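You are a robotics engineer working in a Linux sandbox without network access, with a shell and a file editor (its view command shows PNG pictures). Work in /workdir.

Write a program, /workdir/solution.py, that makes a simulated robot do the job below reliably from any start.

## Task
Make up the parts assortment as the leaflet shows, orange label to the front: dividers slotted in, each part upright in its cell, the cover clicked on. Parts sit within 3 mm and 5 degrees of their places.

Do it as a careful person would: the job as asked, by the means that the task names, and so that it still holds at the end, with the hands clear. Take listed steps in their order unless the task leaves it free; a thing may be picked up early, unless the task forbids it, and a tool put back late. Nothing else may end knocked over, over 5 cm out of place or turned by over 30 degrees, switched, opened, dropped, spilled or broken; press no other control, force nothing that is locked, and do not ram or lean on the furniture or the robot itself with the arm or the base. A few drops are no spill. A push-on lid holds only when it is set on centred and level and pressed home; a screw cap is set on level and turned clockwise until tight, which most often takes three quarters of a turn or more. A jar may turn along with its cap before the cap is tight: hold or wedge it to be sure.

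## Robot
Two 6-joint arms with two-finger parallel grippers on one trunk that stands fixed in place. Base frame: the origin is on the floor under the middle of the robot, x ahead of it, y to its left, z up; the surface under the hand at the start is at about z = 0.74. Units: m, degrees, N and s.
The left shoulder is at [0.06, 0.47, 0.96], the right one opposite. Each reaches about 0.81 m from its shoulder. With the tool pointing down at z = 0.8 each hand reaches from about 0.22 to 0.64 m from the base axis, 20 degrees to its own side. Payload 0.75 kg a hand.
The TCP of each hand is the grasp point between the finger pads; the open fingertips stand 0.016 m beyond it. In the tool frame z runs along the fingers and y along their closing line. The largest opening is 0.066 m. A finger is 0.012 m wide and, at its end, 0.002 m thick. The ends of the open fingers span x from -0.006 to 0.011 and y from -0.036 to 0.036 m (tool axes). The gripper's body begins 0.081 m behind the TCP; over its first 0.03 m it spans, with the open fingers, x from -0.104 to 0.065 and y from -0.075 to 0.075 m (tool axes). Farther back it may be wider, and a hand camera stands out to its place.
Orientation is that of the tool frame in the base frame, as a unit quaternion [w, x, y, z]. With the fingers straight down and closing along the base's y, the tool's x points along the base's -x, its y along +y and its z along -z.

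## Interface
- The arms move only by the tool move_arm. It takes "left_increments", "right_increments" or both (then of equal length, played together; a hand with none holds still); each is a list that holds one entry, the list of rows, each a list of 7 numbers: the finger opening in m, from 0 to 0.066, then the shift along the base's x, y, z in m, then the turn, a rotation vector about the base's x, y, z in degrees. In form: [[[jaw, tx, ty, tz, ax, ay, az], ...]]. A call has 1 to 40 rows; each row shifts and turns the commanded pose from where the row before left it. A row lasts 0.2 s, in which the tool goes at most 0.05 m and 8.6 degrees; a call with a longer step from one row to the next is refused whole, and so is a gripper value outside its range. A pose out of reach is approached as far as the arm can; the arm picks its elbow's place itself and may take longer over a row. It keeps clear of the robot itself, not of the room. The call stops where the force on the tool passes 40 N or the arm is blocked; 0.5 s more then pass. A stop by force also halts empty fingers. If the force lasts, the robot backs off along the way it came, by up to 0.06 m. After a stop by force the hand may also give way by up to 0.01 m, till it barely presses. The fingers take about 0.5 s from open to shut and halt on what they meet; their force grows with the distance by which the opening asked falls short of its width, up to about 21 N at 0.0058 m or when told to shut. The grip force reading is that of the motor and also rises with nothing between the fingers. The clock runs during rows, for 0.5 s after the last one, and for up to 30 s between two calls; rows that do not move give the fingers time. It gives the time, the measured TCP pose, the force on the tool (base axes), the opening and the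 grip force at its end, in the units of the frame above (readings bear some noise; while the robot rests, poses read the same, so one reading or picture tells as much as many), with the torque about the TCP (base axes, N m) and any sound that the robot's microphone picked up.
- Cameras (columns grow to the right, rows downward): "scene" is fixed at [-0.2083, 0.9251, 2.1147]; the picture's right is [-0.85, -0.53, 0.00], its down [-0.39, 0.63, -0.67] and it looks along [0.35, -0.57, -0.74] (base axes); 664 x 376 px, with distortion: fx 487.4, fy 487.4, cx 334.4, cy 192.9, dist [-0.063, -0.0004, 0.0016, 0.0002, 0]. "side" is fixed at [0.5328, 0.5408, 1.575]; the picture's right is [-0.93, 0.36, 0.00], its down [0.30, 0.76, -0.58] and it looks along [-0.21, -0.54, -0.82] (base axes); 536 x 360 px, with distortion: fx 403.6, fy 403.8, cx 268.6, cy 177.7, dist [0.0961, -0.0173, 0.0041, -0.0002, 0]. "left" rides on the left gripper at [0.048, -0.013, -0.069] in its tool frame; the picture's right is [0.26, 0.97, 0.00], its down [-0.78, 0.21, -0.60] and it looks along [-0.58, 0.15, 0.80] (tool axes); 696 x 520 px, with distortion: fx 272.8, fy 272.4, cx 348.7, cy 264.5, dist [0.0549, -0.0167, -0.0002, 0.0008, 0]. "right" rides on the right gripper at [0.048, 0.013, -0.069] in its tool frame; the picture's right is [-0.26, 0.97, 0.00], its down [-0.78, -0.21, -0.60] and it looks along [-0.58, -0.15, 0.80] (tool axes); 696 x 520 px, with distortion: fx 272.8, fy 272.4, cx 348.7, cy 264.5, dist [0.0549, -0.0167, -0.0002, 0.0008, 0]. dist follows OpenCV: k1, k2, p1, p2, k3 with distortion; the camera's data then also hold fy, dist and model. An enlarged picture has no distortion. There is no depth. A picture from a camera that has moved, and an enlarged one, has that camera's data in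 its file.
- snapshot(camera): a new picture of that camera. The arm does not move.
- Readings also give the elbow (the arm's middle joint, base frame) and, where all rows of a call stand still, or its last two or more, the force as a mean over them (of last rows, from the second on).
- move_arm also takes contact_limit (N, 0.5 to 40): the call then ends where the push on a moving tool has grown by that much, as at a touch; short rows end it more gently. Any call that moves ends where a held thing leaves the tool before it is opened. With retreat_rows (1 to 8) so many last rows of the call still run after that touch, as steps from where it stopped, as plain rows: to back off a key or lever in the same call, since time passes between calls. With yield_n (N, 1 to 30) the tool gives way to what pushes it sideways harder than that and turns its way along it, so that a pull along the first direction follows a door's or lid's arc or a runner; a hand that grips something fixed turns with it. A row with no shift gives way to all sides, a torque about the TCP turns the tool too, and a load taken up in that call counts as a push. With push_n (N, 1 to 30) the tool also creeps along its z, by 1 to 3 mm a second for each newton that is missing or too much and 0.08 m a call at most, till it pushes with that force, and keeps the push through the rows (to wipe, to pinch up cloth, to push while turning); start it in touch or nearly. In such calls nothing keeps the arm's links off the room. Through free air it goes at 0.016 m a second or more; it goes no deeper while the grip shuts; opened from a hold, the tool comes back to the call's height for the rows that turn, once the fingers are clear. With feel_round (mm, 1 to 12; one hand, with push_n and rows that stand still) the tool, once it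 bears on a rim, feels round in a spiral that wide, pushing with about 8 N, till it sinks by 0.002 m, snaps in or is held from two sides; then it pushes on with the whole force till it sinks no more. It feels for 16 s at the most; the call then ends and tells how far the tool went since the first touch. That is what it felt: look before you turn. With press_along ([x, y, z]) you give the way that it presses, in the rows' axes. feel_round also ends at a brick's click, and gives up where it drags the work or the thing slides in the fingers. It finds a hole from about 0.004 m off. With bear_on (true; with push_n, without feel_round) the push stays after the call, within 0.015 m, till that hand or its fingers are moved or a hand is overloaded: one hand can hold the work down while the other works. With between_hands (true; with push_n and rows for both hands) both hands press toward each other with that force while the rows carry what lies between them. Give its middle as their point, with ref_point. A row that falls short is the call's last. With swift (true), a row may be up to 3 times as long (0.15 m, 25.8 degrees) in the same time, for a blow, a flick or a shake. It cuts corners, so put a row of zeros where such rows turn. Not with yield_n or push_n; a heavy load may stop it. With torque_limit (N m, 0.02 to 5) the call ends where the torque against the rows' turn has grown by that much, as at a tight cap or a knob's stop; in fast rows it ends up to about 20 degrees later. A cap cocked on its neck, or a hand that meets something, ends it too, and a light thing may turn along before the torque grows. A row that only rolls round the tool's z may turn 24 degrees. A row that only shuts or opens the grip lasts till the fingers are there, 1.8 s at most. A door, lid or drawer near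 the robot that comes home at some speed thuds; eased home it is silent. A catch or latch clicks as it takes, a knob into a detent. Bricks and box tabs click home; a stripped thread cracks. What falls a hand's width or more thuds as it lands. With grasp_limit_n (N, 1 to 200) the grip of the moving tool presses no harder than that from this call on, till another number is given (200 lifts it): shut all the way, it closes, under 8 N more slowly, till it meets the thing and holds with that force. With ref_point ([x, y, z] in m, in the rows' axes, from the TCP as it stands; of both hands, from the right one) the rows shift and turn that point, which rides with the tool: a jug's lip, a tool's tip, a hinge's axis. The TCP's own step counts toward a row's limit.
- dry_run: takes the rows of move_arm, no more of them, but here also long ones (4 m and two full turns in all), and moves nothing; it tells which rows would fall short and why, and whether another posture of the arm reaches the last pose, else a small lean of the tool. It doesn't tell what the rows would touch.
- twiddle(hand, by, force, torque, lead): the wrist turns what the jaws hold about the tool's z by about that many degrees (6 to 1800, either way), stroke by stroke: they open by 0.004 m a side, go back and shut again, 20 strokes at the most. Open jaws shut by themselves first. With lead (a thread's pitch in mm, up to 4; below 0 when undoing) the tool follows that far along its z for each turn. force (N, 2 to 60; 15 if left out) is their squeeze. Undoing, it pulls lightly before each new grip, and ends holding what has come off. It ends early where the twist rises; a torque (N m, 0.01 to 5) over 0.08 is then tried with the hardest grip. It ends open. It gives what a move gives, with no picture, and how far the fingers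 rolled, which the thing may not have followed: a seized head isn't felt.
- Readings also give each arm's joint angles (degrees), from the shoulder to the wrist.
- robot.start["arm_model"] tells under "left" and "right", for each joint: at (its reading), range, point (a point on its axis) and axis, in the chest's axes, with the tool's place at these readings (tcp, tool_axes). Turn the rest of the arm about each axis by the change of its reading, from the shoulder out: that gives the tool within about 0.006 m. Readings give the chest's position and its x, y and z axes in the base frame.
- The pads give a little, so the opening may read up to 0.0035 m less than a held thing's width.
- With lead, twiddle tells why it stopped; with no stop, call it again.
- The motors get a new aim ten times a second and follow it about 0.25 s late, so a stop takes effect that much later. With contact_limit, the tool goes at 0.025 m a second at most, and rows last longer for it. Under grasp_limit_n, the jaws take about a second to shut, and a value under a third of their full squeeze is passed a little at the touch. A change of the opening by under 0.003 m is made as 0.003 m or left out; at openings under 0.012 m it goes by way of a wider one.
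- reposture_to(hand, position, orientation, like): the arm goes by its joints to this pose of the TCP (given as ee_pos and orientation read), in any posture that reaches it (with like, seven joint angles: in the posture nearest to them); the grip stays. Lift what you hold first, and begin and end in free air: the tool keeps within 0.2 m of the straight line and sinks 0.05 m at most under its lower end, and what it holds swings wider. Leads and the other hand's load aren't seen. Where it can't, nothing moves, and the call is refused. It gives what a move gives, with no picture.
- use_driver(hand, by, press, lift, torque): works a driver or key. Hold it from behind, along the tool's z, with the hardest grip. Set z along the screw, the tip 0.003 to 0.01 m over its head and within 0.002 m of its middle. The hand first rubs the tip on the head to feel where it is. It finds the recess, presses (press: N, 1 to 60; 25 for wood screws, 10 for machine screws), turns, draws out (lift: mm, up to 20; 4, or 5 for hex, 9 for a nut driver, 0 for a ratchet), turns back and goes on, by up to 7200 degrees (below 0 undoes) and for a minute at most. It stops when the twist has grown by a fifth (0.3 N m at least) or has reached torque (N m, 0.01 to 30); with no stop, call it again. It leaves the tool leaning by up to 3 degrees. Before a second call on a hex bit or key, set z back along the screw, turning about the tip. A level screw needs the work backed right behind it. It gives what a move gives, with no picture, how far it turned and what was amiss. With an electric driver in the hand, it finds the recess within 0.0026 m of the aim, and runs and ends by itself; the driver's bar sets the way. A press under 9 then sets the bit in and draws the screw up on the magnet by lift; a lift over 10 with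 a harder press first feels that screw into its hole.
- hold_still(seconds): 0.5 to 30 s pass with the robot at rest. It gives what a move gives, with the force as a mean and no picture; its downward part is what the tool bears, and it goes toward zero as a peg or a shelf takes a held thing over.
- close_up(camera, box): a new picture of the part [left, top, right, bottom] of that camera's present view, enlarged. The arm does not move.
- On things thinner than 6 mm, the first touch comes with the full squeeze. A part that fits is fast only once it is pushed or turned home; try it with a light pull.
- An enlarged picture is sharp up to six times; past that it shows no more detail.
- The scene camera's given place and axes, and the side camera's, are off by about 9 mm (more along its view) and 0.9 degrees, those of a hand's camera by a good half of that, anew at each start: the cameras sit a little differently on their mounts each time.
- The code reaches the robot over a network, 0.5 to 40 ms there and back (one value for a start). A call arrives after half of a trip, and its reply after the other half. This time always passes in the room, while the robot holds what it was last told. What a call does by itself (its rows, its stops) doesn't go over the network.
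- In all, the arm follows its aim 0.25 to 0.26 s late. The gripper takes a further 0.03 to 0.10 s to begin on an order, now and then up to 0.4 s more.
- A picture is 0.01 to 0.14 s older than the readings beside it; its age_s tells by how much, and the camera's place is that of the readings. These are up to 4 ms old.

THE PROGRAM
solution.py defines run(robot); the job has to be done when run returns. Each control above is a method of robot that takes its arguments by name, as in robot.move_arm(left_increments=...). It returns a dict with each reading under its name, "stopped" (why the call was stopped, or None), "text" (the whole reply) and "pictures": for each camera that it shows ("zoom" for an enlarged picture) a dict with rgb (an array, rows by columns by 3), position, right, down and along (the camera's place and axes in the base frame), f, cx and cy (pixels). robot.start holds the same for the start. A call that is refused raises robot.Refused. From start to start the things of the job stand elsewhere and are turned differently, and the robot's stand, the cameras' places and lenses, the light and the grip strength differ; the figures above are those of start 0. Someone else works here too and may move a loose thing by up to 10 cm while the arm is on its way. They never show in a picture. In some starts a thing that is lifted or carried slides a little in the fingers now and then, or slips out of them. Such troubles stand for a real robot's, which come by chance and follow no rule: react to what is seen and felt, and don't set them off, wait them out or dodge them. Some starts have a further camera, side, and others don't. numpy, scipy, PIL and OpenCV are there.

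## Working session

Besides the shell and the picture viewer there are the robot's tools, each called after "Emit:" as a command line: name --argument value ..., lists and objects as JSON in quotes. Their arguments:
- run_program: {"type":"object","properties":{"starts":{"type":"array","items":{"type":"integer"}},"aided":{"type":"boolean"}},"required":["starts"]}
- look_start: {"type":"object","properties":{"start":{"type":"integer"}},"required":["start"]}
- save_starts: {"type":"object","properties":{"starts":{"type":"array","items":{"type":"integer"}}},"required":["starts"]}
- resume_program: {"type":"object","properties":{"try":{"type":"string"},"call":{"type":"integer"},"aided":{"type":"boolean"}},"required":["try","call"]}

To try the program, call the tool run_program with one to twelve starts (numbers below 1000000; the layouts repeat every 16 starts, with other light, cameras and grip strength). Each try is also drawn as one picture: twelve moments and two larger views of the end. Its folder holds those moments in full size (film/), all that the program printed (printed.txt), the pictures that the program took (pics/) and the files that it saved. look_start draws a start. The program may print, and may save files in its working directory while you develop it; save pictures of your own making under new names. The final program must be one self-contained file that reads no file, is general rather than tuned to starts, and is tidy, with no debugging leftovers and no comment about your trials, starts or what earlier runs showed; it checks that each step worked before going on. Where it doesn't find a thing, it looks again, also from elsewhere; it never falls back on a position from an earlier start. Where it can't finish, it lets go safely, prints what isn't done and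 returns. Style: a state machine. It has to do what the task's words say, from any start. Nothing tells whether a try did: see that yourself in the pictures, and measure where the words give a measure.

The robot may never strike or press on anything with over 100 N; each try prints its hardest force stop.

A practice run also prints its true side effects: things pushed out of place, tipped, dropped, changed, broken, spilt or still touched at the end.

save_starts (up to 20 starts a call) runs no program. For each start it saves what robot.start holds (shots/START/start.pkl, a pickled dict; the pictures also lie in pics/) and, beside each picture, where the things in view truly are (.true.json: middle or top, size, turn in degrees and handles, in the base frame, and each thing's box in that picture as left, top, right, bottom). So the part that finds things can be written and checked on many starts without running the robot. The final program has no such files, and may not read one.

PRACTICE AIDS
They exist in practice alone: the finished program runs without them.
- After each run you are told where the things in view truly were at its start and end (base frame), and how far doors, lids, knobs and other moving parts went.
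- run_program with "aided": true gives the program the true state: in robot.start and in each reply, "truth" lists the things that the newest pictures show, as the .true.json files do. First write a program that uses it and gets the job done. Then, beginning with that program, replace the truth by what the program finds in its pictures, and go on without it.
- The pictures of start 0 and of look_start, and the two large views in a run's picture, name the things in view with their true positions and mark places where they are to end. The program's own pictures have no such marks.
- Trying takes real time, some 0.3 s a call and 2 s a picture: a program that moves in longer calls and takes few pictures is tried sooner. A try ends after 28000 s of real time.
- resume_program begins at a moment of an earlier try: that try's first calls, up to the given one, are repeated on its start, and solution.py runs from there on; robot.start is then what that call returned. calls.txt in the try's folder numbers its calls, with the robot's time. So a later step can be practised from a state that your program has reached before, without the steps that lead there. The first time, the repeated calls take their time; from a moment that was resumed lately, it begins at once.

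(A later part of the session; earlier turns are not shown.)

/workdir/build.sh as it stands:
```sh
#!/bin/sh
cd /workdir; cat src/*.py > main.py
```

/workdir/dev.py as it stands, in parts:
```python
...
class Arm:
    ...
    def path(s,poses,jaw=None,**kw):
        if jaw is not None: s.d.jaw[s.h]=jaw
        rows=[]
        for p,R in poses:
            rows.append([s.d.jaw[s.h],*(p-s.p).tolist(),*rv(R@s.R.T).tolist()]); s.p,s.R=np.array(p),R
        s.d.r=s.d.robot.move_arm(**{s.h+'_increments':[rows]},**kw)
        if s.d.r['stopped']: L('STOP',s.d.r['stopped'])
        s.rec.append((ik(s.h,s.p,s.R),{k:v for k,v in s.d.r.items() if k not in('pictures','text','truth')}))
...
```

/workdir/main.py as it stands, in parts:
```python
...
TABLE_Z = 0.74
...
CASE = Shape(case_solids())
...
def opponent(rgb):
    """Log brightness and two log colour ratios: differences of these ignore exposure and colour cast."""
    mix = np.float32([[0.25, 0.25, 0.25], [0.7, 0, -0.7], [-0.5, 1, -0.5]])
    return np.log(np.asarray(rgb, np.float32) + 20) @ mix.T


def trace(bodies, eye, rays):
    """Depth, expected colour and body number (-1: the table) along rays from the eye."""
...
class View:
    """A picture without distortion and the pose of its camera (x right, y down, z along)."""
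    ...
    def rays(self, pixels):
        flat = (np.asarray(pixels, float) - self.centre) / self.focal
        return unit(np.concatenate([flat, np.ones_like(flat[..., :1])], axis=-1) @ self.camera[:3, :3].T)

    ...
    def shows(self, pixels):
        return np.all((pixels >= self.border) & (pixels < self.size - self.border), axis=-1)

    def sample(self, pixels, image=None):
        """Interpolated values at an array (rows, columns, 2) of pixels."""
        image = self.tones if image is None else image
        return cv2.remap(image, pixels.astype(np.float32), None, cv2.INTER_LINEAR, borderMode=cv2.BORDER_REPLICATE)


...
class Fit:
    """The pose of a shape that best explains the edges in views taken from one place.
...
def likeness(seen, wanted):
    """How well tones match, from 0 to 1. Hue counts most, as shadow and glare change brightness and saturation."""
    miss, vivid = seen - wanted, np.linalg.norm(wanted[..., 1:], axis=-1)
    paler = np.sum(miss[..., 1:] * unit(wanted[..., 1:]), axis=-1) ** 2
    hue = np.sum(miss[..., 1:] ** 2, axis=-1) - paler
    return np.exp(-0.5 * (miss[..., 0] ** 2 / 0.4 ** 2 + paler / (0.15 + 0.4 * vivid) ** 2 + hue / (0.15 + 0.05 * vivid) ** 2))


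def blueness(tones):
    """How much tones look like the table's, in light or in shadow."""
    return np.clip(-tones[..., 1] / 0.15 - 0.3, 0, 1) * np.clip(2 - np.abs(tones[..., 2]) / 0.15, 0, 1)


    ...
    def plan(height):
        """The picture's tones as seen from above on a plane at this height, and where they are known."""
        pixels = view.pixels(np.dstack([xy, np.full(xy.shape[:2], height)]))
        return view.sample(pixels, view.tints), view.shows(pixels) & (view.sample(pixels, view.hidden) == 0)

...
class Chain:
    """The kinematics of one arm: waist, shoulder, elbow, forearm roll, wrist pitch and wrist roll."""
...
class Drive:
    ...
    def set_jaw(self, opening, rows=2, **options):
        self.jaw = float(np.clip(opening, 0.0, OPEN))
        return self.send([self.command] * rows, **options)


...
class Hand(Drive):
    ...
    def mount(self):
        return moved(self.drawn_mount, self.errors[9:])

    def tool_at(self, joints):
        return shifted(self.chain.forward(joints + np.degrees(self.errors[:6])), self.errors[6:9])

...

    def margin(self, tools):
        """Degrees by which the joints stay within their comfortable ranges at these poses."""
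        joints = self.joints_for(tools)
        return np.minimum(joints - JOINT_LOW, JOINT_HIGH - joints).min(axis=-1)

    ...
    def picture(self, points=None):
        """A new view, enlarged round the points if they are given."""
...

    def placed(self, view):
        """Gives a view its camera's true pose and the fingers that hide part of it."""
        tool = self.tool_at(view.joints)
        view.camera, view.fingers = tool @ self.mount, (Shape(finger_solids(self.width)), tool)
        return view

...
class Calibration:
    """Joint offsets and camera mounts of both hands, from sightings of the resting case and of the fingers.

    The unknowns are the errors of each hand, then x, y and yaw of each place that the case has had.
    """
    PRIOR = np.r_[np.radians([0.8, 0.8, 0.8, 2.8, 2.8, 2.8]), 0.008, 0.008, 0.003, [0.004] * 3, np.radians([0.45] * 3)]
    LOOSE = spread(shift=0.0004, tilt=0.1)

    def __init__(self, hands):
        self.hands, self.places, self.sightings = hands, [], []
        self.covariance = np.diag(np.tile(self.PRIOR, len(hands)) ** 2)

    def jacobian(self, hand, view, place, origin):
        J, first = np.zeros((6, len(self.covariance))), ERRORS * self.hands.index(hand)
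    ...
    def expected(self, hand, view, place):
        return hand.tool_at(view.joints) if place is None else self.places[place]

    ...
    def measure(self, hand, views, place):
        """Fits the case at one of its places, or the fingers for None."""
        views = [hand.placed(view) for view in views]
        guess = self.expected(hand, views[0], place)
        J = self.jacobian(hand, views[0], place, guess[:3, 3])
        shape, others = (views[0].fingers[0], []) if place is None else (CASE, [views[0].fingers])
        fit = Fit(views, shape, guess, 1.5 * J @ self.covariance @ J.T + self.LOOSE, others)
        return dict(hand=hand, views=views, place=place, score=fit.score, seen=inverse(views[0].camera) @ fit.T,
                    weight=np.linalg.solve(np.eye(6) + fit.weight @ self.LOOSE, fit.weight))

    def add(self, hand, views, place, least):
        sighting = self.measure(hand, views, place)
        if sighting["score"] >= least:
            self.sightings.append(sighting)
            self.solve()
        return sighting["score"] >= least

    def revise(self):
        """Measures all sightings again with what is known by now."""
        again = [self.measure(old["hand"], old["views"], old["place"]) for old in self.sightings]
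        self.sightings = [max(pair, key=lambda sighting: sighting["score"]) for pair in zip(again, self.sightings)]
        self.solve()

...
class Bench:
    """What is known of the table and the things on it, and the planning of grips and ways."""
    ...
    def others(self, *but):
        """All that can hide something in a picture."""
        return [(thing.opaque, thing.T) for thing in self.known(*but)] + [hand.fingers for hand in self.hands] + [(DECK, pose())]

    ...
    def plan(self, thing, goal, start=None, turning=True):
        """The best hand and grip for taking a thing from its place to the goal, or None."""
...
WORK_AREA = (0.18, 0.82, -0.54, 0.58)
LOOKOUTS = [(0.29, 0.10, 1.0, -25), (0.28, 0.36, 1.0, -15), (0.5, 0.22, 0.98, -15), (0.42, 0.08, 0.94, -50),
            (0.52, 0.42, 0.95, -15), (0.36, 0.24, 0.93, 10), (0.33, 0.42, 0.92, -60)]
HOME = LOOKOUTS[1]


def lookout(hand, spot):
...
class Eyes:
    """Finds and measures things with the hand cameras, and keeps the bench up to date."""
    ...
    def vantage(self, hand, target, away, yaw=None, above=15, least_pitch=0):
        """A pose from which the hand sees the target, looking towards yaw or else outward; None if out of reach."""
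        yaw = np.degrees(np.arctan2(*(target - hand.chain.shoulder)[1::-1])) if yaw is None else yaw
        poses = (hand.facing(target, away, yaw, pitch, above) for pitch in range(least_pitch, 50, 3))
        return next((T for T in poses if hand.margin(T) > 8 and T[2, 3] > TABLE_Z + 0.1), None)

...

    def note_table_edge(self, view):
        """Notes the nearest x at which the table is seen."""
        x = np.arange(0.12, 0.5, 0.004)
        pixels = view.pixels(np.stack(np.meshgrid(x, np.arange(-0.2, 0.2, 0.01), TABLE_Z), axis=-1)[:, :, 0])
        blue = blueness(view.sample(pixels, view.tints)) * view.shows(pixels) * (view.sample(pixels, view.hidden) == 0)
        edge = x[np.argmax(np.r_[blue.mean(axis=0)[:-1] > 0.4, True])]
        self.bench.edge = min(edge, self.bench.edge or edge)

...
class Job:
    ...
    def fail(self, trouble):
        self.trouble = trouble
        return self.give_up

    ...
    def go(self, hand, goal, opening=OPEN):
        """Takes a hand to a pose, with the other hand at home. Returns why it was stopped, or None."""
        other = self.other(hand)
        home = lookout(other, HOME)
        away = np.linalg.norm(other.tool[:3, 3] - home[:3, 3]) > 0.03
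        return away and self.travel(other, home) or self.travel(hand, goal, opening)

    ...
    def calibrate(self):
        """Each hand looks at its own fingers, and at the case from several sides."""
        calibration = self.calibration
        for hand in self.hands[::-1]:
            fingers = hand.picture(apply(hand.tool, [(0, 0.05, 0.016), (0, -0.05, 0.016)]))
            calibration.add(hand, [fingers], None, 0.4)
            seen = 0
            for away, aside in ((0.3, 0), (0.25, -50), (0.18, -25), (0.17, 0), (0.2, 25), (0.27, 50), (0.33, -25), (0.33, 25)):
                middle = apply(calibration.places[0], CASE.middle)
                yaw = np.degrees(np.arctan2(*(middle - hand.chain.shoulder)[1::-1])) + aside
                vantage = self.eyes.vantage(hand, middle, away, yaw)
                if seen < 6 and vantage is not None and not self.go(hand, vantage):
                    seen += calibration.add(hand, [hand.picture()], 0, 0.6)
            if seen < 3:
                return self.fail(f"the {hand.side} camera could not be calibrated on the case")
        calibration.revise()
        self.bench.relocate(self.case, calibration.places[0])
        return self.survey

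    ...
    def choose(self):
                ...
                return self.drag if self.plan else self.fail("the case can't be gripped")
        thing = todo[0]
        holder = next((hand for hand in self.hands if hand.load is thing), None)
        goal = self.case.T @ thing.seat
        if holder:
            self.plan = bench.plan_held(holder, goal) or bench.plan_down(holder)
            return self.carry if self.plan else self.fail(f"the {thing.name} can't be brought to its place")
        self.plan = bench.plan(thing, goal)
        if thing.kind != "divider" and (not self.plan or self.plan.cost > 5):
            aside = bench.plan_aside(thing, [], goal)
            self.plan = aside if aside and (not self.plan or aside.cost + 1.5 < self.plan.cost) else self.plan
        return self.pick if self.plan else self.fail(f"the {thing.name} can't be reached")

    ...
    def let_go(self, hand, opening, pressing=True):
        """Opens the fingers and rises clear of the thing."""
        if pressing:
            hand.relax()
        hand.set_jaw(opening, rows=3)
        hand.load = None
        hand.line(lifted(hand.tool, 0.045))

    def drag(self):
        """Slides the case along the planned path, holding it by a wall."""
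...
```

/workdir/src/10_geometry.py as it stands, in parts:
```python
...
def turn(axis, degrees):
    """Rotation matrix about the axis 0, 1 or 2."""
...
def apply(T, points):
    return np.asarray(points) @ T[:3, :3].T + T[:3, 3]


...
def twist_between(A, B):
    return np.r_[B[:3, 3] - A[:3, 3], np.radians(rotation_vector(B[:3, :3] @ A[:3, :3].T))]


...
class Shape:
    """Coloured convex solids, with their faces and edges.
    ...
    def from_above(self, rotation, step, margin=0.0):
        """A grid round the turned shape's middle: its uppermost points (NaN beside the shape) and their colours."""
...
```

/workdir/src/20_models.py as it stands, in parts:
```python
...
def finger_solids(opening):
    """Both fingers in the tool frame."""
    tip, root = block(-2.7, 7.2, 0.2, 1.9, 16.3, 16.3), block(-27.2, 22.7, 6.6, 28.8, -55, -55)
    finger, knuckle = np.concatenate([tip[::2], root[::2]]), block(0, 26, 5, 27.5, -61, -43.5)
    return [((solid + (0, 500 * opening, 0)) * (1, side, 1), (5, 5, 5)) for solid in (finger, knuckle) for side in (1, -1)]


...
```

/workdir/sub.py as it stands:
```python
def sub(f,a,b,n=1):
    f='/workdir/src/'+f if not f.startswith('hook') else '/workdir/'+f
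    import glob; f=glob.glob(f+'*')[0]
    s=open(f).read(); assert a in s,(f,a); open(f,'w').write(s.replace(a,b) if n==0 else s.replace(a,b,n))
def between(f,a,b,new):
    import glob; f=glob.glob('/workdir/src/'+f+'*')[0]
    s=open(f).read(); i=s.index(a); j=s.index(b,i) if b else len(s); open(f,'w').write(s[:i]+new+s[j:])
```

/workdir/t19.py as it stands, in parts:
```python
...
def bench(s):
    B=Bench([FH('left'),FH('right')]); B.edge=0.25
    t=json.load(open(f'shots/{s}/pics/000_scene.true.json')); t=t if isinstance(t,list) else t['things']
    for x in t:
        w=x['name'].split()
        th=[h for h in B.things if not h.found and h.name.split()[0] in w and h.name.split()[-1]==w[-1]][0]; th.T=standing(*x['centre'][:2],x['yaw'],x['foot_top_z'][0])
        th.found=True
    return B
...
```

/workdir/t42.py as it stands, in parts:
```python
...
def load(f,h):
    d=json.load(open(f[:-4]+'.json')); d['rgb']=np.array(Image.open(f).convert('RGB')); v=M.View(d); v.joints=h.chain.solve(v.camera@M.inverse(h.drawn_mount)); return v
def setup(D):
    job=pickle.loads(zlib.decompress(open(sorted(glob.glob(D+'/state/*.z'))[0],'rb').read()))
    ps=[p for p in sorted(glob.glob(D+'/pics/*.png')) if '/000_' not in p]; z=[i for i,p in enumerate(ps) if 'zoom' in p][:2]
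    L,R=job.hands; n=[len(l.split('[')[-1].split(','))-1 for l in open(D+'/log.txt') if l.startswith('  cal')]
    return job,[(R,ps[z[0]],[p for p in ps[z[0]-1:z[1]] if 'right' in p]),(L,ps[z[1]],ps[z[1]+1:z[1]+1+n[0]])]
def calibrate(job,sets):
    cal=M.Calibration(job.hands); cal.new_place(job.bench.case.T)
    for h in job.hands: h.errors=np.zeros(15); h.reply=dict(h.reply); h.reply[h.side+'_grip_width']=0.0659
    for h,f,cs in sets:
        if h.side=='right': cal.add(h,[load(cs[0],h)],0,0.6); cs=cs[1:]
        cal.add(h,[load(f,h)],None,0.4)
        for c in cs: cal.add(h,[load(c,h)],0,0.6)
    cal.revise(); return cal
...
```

View /workdir/my/m.png

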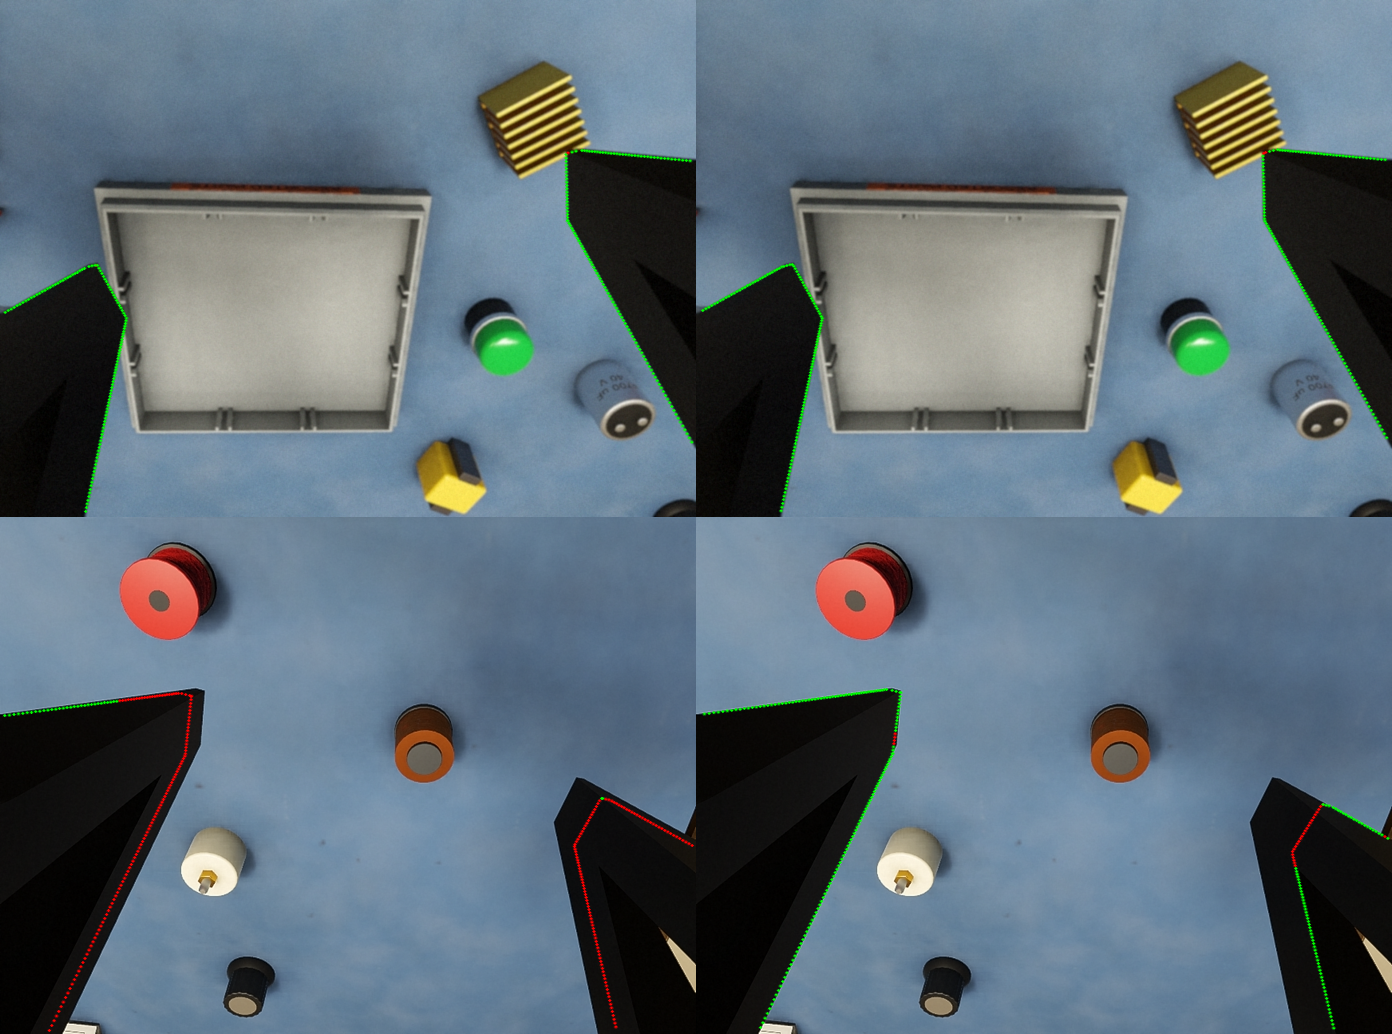

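```bash
cd /workdir && cat > t43.py <<'E'
import t42,glob,sys,os,numpy as np,main as M,hook
from multiprocessing import Pool
def one(D):
    try: job,sets=t42.setup(D); old=[h.errors.copy() for h in job.hands]; cal=t42.calibrate(job,sets)
    except Exception as e: return D+' '+repr(e)[:60]
    out=D[5:]
    for h,o in zip(job.hands,old):
        ch=[];sc=[]
        for s in cal.sightings:
            if s['hand'] is h:
                v=s['views'][0]; seen=h.tool_at(v.joints)@h.mount@s['seen']; m=M.twist_between(seen,cal.expected(h,v,s['place'])); ch.append((m@s['weight']@m,s['place'],s['score']))
        f=[c for c in ch if c[1] is None] or [(0,0,0)]; c=[c for c in ch if c[1] is not None]
        out+=' | f %.2f chi%.0f case n%d min%.2f chi%.0f d%.1f'%(f[0][2],f[0][0],len(c),min(x[2] for x in c),max(x[0] for x in c),np.linalg.norm((h.errors-o)[9:12])*1e3)
    return out
if __name__=='__main__':
    Ds=[d for d in sorted(glob.glob('runs/03[3-9]_*')+glob.glob('runs/04*')) if glob.glob(d+'/state/*.z') and os.path.exists(d+'/pics/000_left.png')]
    with Pool(2) as p:
        for l in p.imap(one,Ds): print(l)
E
OMP_NUM_THREADS=1 python3 t43.py
```

```text
033_start18 | f 0.99 chi1 case n6 min0.88 chi1 d0.2 | f 0.99 chi2 case n7 min0.93 chi1 d0.2
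033_start19 | f 0.98 chi3 case n6 min0.84 chi2 d0.2 | f 0.99 chi1 case n7 min0.84 chi6 d0.1
033_start24 | f 0.99 chi1 case n6 min0.79 chi2 d0.2 | f 0.99 chi1 case n7 min0.88 chi1 d0.2
033_start25 | f 1.00 chi1 case n4 min0.83 chi4 d0.3 | f 0.99 chi1 case n7 min0.89 chi3 d0.3
033_start26 | f 0.99 chi0 case n6 min0.83 chi1 d0.1 | f 0.95 chi1 case n7 min0.86 chi2 d0.2
033_start27 | f 0.99 chi3 case n6 min0.76 chi2 d0.1 | f 0.99 chi2 case n7 min0.85 chi2 d0.2
033_start30 | f 0.99 chi2 case n6 min0.87 chi1 d0.0 | f 0.99 chi3 case n7 min0.87 chi3 d0.0
033_start31 | f 0.99 chi1 case n6 min0.82 chi8 d0.1 | f 1.00 chi2 case n7 min0.83 chi2 d0.2
035_start40 | f 0.99 chi1 case n6 min0.87 chi3 d0.2 | f 0.98 chi3 case n7 min0.84 chi12 d0.1
035_start41 | f 0.99 chi0 case n3 min0.87 chi1 d0.0 | f 0.98 chi7 case n7 min0.90 chi1 d0.0
035_start42 | f 0.99 chi0 case n6 min0.83 chi1 d0.2 | f 0.98 chi0 case n7 min0.89 chi3 d0.1
035_start43 | f 1.00 chi1 case n6 min0.85 chi1 d0.3 | f 0.99 chi1 case n7 min0.83 chi2 d0.3
035_start44 | f 0.99 chi2 case n6 min0.85 chi4 d0.1 | f 0.99 chi2 case n7 min0.87 chi2 d0.2
035_start45 | f 0.99 chi2 case n6 min0.85 chi7 d0.0 | f 0.99 chi1 case n7 min0.76 chi6 d0.0
035_start46 | f 0.99 chi1 case n6 min0.83 chi1 d0.0 | f 0.99 chi1 case n7 min0.85 chi8 d0.0
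035_start47 | f 0.99 chi1 case n6 min0.86 chi3 d0.0 | f 0.99 chi4 case n7 min0.90 chi2 d0.0
035_start48 | f 0.98 chi1 case n6 min0.88 chi1 d0.1 | f 0.97 chi8 case n7 min0.80 chi3 d0.1
035_start49 | f 0.96 chi7 case n6 min0.86 chi2 d0.1 | f 0.99 chi1 case n7 min0.83 chi1 d0.1
035_start50 | f 0.98 chi2 case n6 min0.84 chi1 d0.2 | f 0.99 chi0 case n7 min0.87 chi4 d0.2
035_start51 | f 0.98 chi2 case n6 min0.88 chi2 d0.0 | f 0.99 chi2 case n7 min0.87 chi1 d0.1
036_start10 | f 0.87 chi131 case n6 min0.83 chi22 d0.1 | f 0.98 chi0 case n7 min0.81 chi4 d0.1
036_start13 | f 0.96 chi1 case n6 min0.84 chi1 d0.1 | f 1.00 chi2 case n7 min0.80 chi3 d0.2
036_start3 | f 0.99 chi1 case n6 min0.84 chi1 d0.3 | f 0.99 chi1 case n7 min0.83 chi1 d0.3
036_start4 | f 0.94 chi1 case n6 min0.84 chi24 d0.2 | f 0.99 chi0 case n7 min0.89 chi5 d0.1
036_start7 | f 0.99 chi0 case n6 min0.82 chi1 d0.0 | f 0.98 chi2 case n7 min0.87 chi3 d0.0
036_start9 | f 0.97 chi0 case n4 min0.89 chi2 d0.3 | f 0.99 chi1 case n7 min0.87 chi3 d0.3
```

```bash
cd /workdir && cat > p2.py <<'E'
from sub import *
sub('50','''        fit = Fit(views, shape, guess, 1.5 * J @ self.covariance @ J.T + self.LOOSE, others)
''','''        fit = Fit(views, shape, guess, 1.5 * J @ self.covariance @ J.T + self.LOOSE, others, 0.85 if others else 0.97)
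''')
sub('50','''    def placed(self, view):''','''    def finger_picture(self):
        """An enlarged view of the open fingers, all in one black, so that only their outline shows."""
        view = self.picture(apply(self.tool, [(0, 0.05, 0.016), (0, -0.05, 0.016)]))
        view.darkest(np.percentile(view.tones[..., 0], 60) - 0.7)
        return view

    def placed(self, view):''')
sub('50','''        view.darkest(np.percentile(view.tones[..., 0], 60) - 0.7)
''','''        view.tones[..., 0] = np.maximum(view.tones[..., 0], np.percentile(view.tones[..., 0], 60) - 0.7)
''')
between('80','        for hand in self.hands[::-1]:\n            fingers =','        calibration.revise()','''        for hand in self.hands[::-1]:
            seen, fingers = 0, False
            for count, (away, aside) in enumerate(SIDES):
                fingers = fingers or calibration.add(hand, [hand.finger_picture()], None, 0.93 - 0.03 * count)
                middle = apply(calibration.places[0], CASE.middle)
                vantage = self.eyes.vantage(hand, middle, away, hand.bearing(middle) + aside)
                if seen < 6 and vantage is not None and not self.go(hand, vantage):
                    seen += calibration.add(hand, [hand.picture()], 0, 0.6)
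            if seen < 3 or not fingers:
                return self.fail(f"the {hand.side} camera could not be calibrated")
''')
sub('70','HOME = LOOKOUTS[1]\n','''HOME = LOOKOUTS[1]
SIDES = [(0.3, 0), (0.25, -50), (0.18, -25), (0.17, 0), (0.2, 25), (0.27, 50), (0.33, -25), (0.33, 25)]  # to calibrate from
''')
sub('70','yaw = np.degrees(np.arctan2(*(target - hand.chain.shoulder)[1::-1])) if yaw is None else yaw','yaw = hand.bearing(target) if yaw is None else yaw')
sub('50','''    def margin(self, tools):''','''    def bearing(self, point):
        """The direction of a point from the shoulder."""
        x, y, _ = point - self.chain.shoulder
        return np.degrees(np.arctan2(y, x))

    def margin(self, tools):''')
sub('80','''        hand.set_jaw(opening, rows=3)
        hand.load = None
''','''        hand.set_jaw(opening, rows=3)
        if hand.width < hand.jaw - 0.002:  # fingers that are spread in a cell would lift the case
            hand.set_jaw(hand.width - 0.003, rows=3)
        hand.load = None
''')
sub('80','(not self.plan or self.plan.cost > 5)','(not self.plan or self.plan.cost > 5 + 3 * thing.tries)')
E
python3 p2.py; sh build.sh; sed -i 's/        cal.add(h,\[load(f,h)\],None,0.4)/        v=load(f,h); v.tones[...,0]=np.maximum(v.tones[...,0],np.percentile(v.tones[...,0],60)-float(os.environ.get("CL",0.7))); cal.add(h,[v],None,0.4)/' t42.py; CL=9 python3 t42.py 036_start10 | grep -E 'None|left \['; OMP_NUM_THREADS=1 python3 t43.py | sed 's/case n. min0...//g' | awk '{printf "%s;", $0} END {print ""}'
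```

```text
right None 0.98 [ 0.15 -0.02 -0.16 -0.05  0.06  0.03] chi 0.5 sd [0.4  0.41 0.41 0.21 0.22 0.14]
left None 0.99 [-0.15 -0.35  0.21 -0.16  0.05 -0.12] chi 2.4 sd [0.4  0.4  0.42 0.17 0.19 0.15]
left [ 0.46  0.08  0.27 -1.51 -1.31 -2.07] [-2.87  2.96  3.37] [  4.33  -3.69 -13.66  -0.36   0.57   0.4 ]
033_start18 | f 0.98 chi1  chi1 d0.2 | f 0.98 chi2  chi1 d0.1;033_start19 | f 0.97 chi4  chi2 d0.1 | f 0.97 chi1  chi6 d0.1;033_start24 | f 0.99 chi1  chi1 d0.3 | f 0.99 chi1  chi1 d0.1;033_start25 | f 0.99 chi1  chi5 d0.1 | f 0.99 chi0  chi3 d0.1;033_start26 | f 0.98 chi0  chi1 d0.1 | f 0.91 chi1  chi2 d0.1;033_start27 | f 0.98 chi3  chi2 d0.1 | f 0.99 chi2  chi2 d0.1;033_start30 | f 0.98 chi1  chi1 d0.3 | f 0.99 chi3  chi3 d0.2;033_start31 | f 0.97 chi1  chi8 d0.2 | f 0.99 chi3  chi2 d0.2;035_start40 | f 0.99 chi2  chi2 d0.2 | f 0.98 chi3  chi12 d0.2;035_start41 | f 0.99 chi0  chi1 d0.4 | f 0.98 chi7  chi1 d0.2;035_start42 | f 0.99 chi0  chi2 d0.2 | f 0.97 chi0  chi3 d0.1;035_start43 | f 0.99 chi2  chi1 d0.1 | f 0.99 chi1  chi3 d0.1;035_start44 | f 0.96 chi3  chi4 d0.1 | f 0.98 chi2  chi2 d0.1;035_start45 | f 0.98 chi1  chi7 d0.3 | f 0.98 chi1  chi6 d0.4;035_start46 | f 0.98 chi1  chi1 d0.3 | f 0.98 chi2  chi8 d0.2;035_start47 | f 0.99 chi1  chi3 d0.3 | f 0.97 chi6  chi2 d0.2;035_start48 | f 0.92 chi0  chi1 d0.2 | f 0.92 chi4  chi3 d0.3;035_start49 | f 0.93 chi6  chi2 d0.1 | f 0.99 chi1  chi1 d0.2;035_start50 | f 0.96 chi2  chi2 d0.2 | f 0.98 chi0  chi3 d0.1;035_start51 | f 0.97 chi2  chi2 d0.3 | f 0.99 chi2  chi1 d0.3;036_start10 | f 0.99 chi2  chi2 d11.8 | f 0.98 chi1  chi4 d0.2;036_start13 | f 0.92 chi1  chi1 d0.2 | f 0.99 chi2  chi3 d0.2;036_start3 | f 0.95 chi1  chi2 d0.1 | f 0.99 chi1  chi1 d0.1;036_start4 | f 0.91 chi1  chi28 d0.2 | f 0.99 chi0  chi4 d0.1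;036_start7 | f 0.99 chi0  chi1 d0.4 | f 0.95 chi3  chi3 d0.2;036_start9 | f 0.96 chi0  chi2 d0.1 | f 0.99 chi1  chi3 d0.2;
```

```bash
cd /workdir && cat > p3.py <<'E'
from sub import *
sub('80','None, 0.93 - 0.03 * count)','None, 0.85)')
sub('80','for count, (away, aside) in enumerate(SIDES):','for away, aside in SIDES:')
sub('50','0.008, 0.008, 0.003, [0.004] * 3, np.radians([0.45] * 3)]','0.008, 0.008, 0.003, 0.006, 0.005, 0.007, np.radians([0.5] * 3)]')
E
python3 p3.py; sh build.sh; OMP_NUM_THREADS=1 python3 t43.py | awk '{printf "%s %s %s %s/%s %s %s; ", $4,$5,$9,$10,$13,$14,$18} END {print ""}'
python3 - <<'E'
import pickle,glob,cv2,numpy as np
ims=[]
for f in sorted(glob.glob('runs/036_*/drops.pkl')):
    for r in pickle.load(open(f,'rb')):
        t=r['truth'][0] if r['truth'] else {}
        if r['views']:
            im=cv2.resize(r['views'][0][1]['rgb'][:,:,::-1],(200,150)); cv2.putText(im,'%s %s t%s'%(f.split('start')[1][:2].strip('/'),r['name'][:4],t.get('tilt')),(2,14),0,0.45,(0,255,255)); ims.append(im)
print(len(ims))
while len(ims)%7: ims.append(ims[0]*0)
cv2.imwrite('my/m.png',np.vstack([np.hstack(ims[i:i+7]) for i in range(0,len(ims),7)]))
E
```

```text
0.98 chi1 chi1 d0.3/0.98 chi2 chi1; 0.97 chi3 chi2 d0.2/0.97 chi1 chi6; 0.99 chi2 chi2 d0.2/0.99 chi1 chi1; 0.99 chi1 chi5 d0.1/0.99 chi0 chi3; 0.98 chi0 chi1 d0.1/0.91 chi1 chi2; 0.98 chi3 chi2 d0.1/0.99 chi2 chi2; 0.98 chi1 chi1 d0.3/0.99 chi3 chi3; 0.97 chi1 chi8 d0.2/0.99 chi3 chi2; 0.99 chi2 chi3 d0.3/0.98 chi3 chi12; 0.99 chi1 chi1 d0.5/0.98 chi7 chi1; 0.99 chi0 chi2 d0.3/0.97 chi0 chi3; 0.99 chi2 chi1 d0.1/0.99 chi1 chi3; 0.97 chi3 chi4 d0.1/0.98 chi1 chi2; 0.98 chi2 chi7 d0.3/0.98 chi1 chi6; 0.98 chi1 chi1 d0.3/0.98 chi2 chi8; 0.99 chi1 chi3 d0.3/0.97 chi6 chi2; 0.92 chi0 chi1 d0.1/0.92 chi4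 chi3; 0.93 chi6 chi2 d0.2/0.99 chi1 chi1; 0.96 chi2 chi2 d0.3/0.98 chi0 chi3; 0.97 chi2 chi2 d0.4/0.99 chi2 chi1; 0.99 chi2 chi2 d11.9/0.98 chi0 chi4; 0.92 chi1 chi2 d0.1/0.99 chi2 chi3; 0.95 chi1 chi1 d0.1/0.99 chi1 chi1; 0.91 chi1 chi25 d0.2/0.99 chi0 chi5; 0.99 chi0 chi1 d0.4/0.95 chi3 chi3; 0.96 chi0 chi1 d0.1/0.99 chi1 chi3; 
48
```

View /workdir/my/m.png

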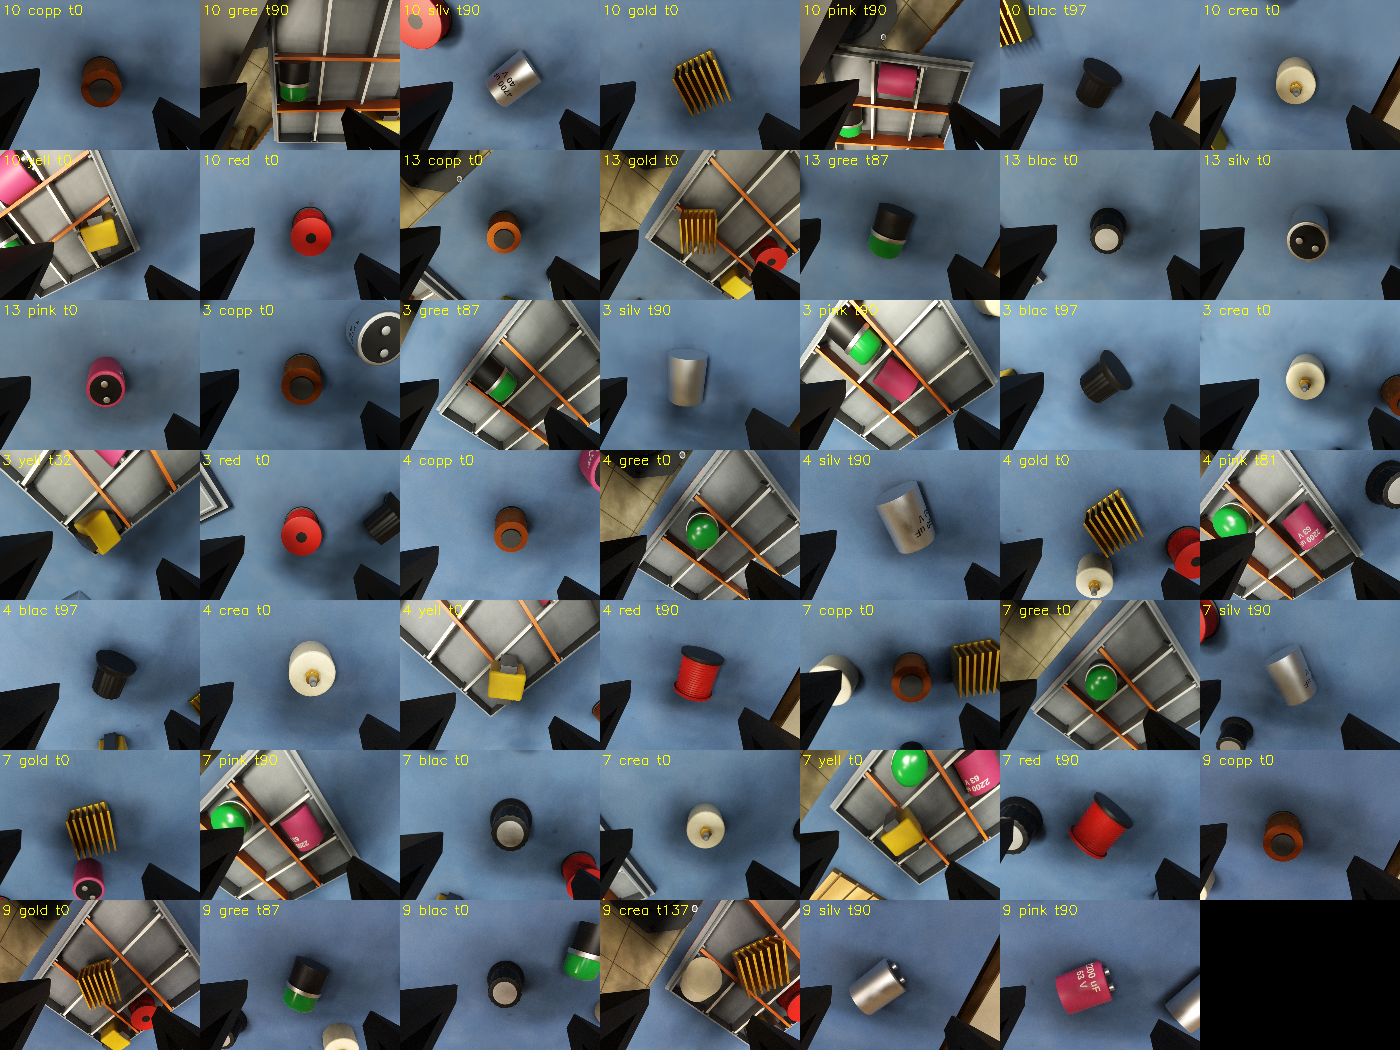

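```bash
cd /workdir && cat > p4.py <<'E'
from sub import *
sub('70','''    def note_table_edge(self, view):''','''    def strays(self, view, thing):
        """Points where the thing's colours are seen in place of the expected ones, the likeliest first."""
        x, y = np.arange(self.bench.edge, WORK_AREA[1], 0.004), np.arange(*WORK_AREA[2:], 0.004)
        points = np.stack(np.meshgrid(x, y, TABLE_Z + 0.024), axis=-1)[:, :, 0]
        pixels = view.pixels(points)
        shown = view.shows(pixels) & (view.sample(pixels, view.hidden) == 0)
        tones, odd = view.sample(pixels, view.tints)[shown], np.zeros(shown.shape)
        _, colour, owner = trace(self.bench.others(), view.eye, view.rays(pixels[shown]))
        own = [likeness(tones, opponent(light * colour)) for colour in thing.shape.colours for light in (0.6, 1)]
        odd[shown] = np.max(own, axis=0) * (1 - np.where(owner < 0, blueness(tones), likeness(tones, opponent(colour))))
        score = ndimage.gaussian_filter(odd, 3) / (1 + np.sum((points - thing.middle) ** 2, axis=-1) / 0.2 ** 2)
        peaks = (score == ndimage.maximum_filter(score, 11)) & (score > 0.08)
        return points[peaks][np.argsort(-score[peaks])]

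    def note_table_edge(self, view):''')
E
python3 p4.py; sh build.sh; cat > t44.py <<'E'
import pickle,glob,cv2,numpy as np,main as M,time,sys,os
np.set_printoptions(precision=1,suppress=True,linewidth=200)
class H:
    def __init__(s): s.chain=M.Chain((0.06,0.47,0.96)); s.load=None
def scene(r,d):
    h=H(); b=M.Bench([h]); b.edge=r['edge']
    for t,(n,T,f,base) in zip(b.things,r['world']): t.T,t.found,t.base=T,f,{'case':b.case,'stand':b.stand,None:None}[base]
    v=M.View(d); v.fingers=h.fingers=(M.Shape(M.finger_solids(0.066)),d['tool'])
    return b,M.Eyes(b),v,[t for t in b.things if t.name==r['name']][0]
R=[(f.split('start')[1][:2].strip('/'),r) for f in sorted(glob.glob('runs/036_*/drops.pkl')) for r in pickle.load(open(f,'rb')) if r['truth'] and r['views'] and 'wide' in r and not('start10' in f and r['over'])]
if __name__=='__main__':
    for n,r in R:
        b,e,v,th=scene(r,r['wide']); t0=time.time(); P=e.strays(v,th); c=np.array(r['truth'][0]['centre']); d=np.linalg.norm((P-c)[:,:2],axis=1)*1e3
        print('%s %s%s t%d moved%.0f n%d'%(n,r['name'][:4],'*'*r['over'],r['truth'][0]['tilt'],np.linalg.norm((th.middle-c)[:2])*1e3,len(P)),'rank %d e%.0f'%(d.argmin(),d.min()) if len(d) else '',end=' | ')
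    print(time.time()-t0)
E
python3 t44.py
```

```text
10 copp t0 moved14 n9 rank 0 e8 | 10 silv t90 moved29 n16 rank 0 e5 | 10 gold t0 moved10 n6 rank 0 e2 | 10 blac t97 moved20 n5 rank 0 e13 | 10 crea t0 moved19 n7 rank 0 e8 | 10 red  t0 moved8 n11 rank 0 e5 | 13 copp t0 moved19 n11 rank 0 e1 | 13 gold* t0 moved1 n2 rank 0 e5 | 13 gree t87 moved14 n6 rank 0 e6 | 13 blac t0 moved19 n12 rank 0 e3 | 13 silv t0 moved108 n7 rank 0 e6 | 13 pink t0 moved5 n9 rank 0 e3 | 3 copp t0 moved22 n10 rank 0 e6 | 3 gree* t87 moved17 n14 rank 3 e9 | 3 silv t90 moved21 n3 rank 0 e6 | 3 pink* t90 moved36 n11 rank 3 e35 | 3 blac t97 moved12 n9 rank 0 e9 | 3 crea t0 moved26 n10 rank 0 e4 | 3 yell* t32 moved12 n14 rank 0 e51 | 3 red  t0 moved34 n12 rank 0 e9 | 4 copp t0 moved10 n12 rank 0 e6 | 4 gree* t0 moved10 n13 rank 2 e5 | 4 silv t90 moved23 n7 rank 0 e9 | 4 gold t0 moved21 n4 rank 0 e8 | 4 pink* t81 moved21 n11 rank 3 e6 | 4 blac t97 moved22 n11 rank 0 e2 | 4 crea t0 moved9 n6 rank 0 e12 | 4 yell* t0 moved6 n12 rank 2 e13 | 4 red  t90 moved21 n6 rank 0 e7 | 7 copp t0 moved16 n17 rank 0 e2 | 7 gree* t0 moved7 n10 rank 5 e7 | 7 silv t90 moved17 n4 rank 0 e1 | 7 gold t0 moved18 n2 rank 0 e4 | 7 pink* t90 moved17 n11 rank 4 e4 | 7 blac t0 moved18 n12 rank 0 e1 | 7 crea t0 moved1 n10 rank 0 e1 | 7 yell* t0 moved2 n10 rank 2 e15 | 7 red  t90 moved24 n3 rank 0 e3 | 9 copp t0 moved26 n8 rank 0 e14 | 9 gold* t0 moved4 n3 rank 0 e9 | 9 gree t87 moved6 n11 rank 0 e11 | 9 blac t0 moved9 n13 rank 0 e7 | 9 crea* t137 moved34 n12 rank 0 e7 | 9 silv t90 moved33 n5 rank 0 e17 | 9 pink t90 moved28 n9 rank 0 e16 | 0.034822940826416016
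```

```bash
cd /workdir && cat > p5.py <<'E'
from sub import *
between('70','    def strays(','    def note_table_edge','''    def strays(self, view, thing):
        """Points where the thing's colours are seen in place of the expected ones, the likeliest first."""
        x, y = np.arange(self.bench.edge, WORK_AREA[1], 0.004), np.arange(*WORK_AREA[2:], 0.004)
        points = np.stack(np.meshgrid(x, y, TABLE_Z + 0.028), axis=-1)[:, :, 0]
        pixels = view.pixels(points)
        shown = view.shows(pixels) & (view.sample(pixels, view.hidden) == 0)
        tones, odd, score = view.sample(pixels, view.tints), np.zeros(shown.shape), 0
        _, colour, owner = trace(self.bench.others(), view.eye, view.rays(pixels[shown]))
        odd[shown] = 1 - np.where(owner < 0, blueness(tones[shown]), likeness(tones[shown], opponent(colour)))
        surface, colours = thing.shape.from_above(turn(1, 60), 0.002)
        colours, counts = np.unique(colours[np.isfinite(surface[..., 2])], axis=0, return_counts=True)
        for colour, share in zip(colours, counts / counts.sum()):
            own = np.maximum(likeness(tones, opponent(colour)), likeness(tones, opponent(0.55 * colour)))
            score += share * np.tanh(ndimage.gaussian_filter(odd * own, 3) / share)
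        score /= 1 + np.sum((points - thing.middle) ** 2, axis=-1) / 0.2 ** 2
        peaks = (score == ndimage.maximum_filter(score, 11)) & (score > 0.08)
        self.dbg = score, np.sort(score[peaks])[::-1]
        return points[peaks][np.argsort(-score[peaks])]

''')
E
python3 p5.py; sh build.sh; sed -i "s/'rank %d e%.0f'%(d.argmin(),d.min())/'rank %d e%.0f s%.2f o%.2f'%(d.argmin(),d.min(),e.dbg[1][d.argmin()],np.r_[np.delete(e.dbg[1],d.argmin()),0].max())/; s/ moved%.0f n%d/ n%d/; s/np.linalg.norm((th.middle-c)\[:2\])\*1e3,//" t44.py; python3 t44.py
```

```text
10 copp t0 n10 rank 0 e4 s0.73 o0.50 | 10 silv t90 n15 rank 0 e2 s0.51 o0.29 | 10 gold t0 n6 rank 0 e2 s0.71 o0.32 | 10 blac t97 n5 rank 0 e9 s0.50 o0.26 | 10 crea t0 n8 rank 0 e8 s0.57 o0.47 | 10 red  t0 n10 rank 0 e5 s0.78 o0.15 | 13 copp t0 n16 rank 0 e1 s0.69 o0.36 | 13 gold* t0 n6 rank 0 e1 s0.69 o0.38 | 13 gree t87 n4 rank 0 e6 s0.56 o0.22 | 13 blac t0 n8 rank 0 e7 s0.32 o0.26 | 13 silv t0 n6 rank 0 e6 s0.42 o0.34 | 13 pink t0 n9 rank 0 e3 s0.54 o0.17 | 3 copp t0 n10 rank 0 e6 s0.72 o0.21 | 3 gree* t87 n7 rank 0 e6 s0.68 o0.32 | 3 silv t90 n4 rank 0 e6 s0.46 o0.20 | 3 pink* t90 n9 rank 0 e16 s0.59 o0.37 | 3 blac t97 n8 rank 0 e9 s0.55 o0.14 | 3 crea t0 n12 rank 0 e4 s0.62 o0.31 | 3 yell* t32 n14 rank 0 e16 s0.52 o0.31 | 3 red  t0 n15 rank 0 e9 s0.75 o0.21 | 4 copp t0 n14 rank 0 e10 s0.76 o0.33 | 4 gree* t0 n5 rank 0 e7 s0.60 o0.30 | 4 silv t90 n7 rank 0 e9 s0.53 o0.25 | 4 gold t0 n6 rank 0 e8 s0.72 o0.27 | 4 pink* t81 n5 rank 0 e9 s0.64 o0.32 | 4 blac t97 n6 rank 0 e2 s0.54 o0.14 | 4 crea t0 n6 rank 0 e12 s0.60 o0.31 | 4 yell* t0 n9 rank 0 e13 s0.62 o0.23 | 4 red  t90 n6 rank 0 e7 s0.74 o0.24 | 7 copp t0 n16 rank 0 e2 s0.75 o0.22 | 7 gree* t0 n5 rank 0 e7 s0.60 o0.37 | 7 silv t90 n6 rank 0 e3 s0.50 o0.24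 | 7 gold t0 n3 rank 0 e4 s0.70 o0.12 | 7 pink* t90 n6 rank 0 e7 s0.61 o0.32 | 7 blac t0 n12 rank 0 e5 s0.32 o0.13 | 7 crea t0 n10 rank 0 e5 s0.61 o0.36 | 7 yell* t0 n6 rank 0 e9 s0.61 o0.37 | 7 red  t90 n8 rank 0 e3 s0.74 o0.14 | 9 copp t0 n7 rank 0 e11 s0.73 o0.51 | 9 gold* t0 n4 rank 0 e4 s0.75 o0.41 | 9 gree t87 n7 rank 0 e5 s0.54 o0.22 | 9 blac t0 n7 rank 1 e2 s0.35 o0.37 | 9 crea* t137 n10 rank 0 e7 s0.66 o0.56 | 9 silv t90 n6 rank 0 e14 s0.50 o0.34 | 9 pink t90 n10 rank 0 e14 s0.51 o0.22 | 0.05032992362976074
```

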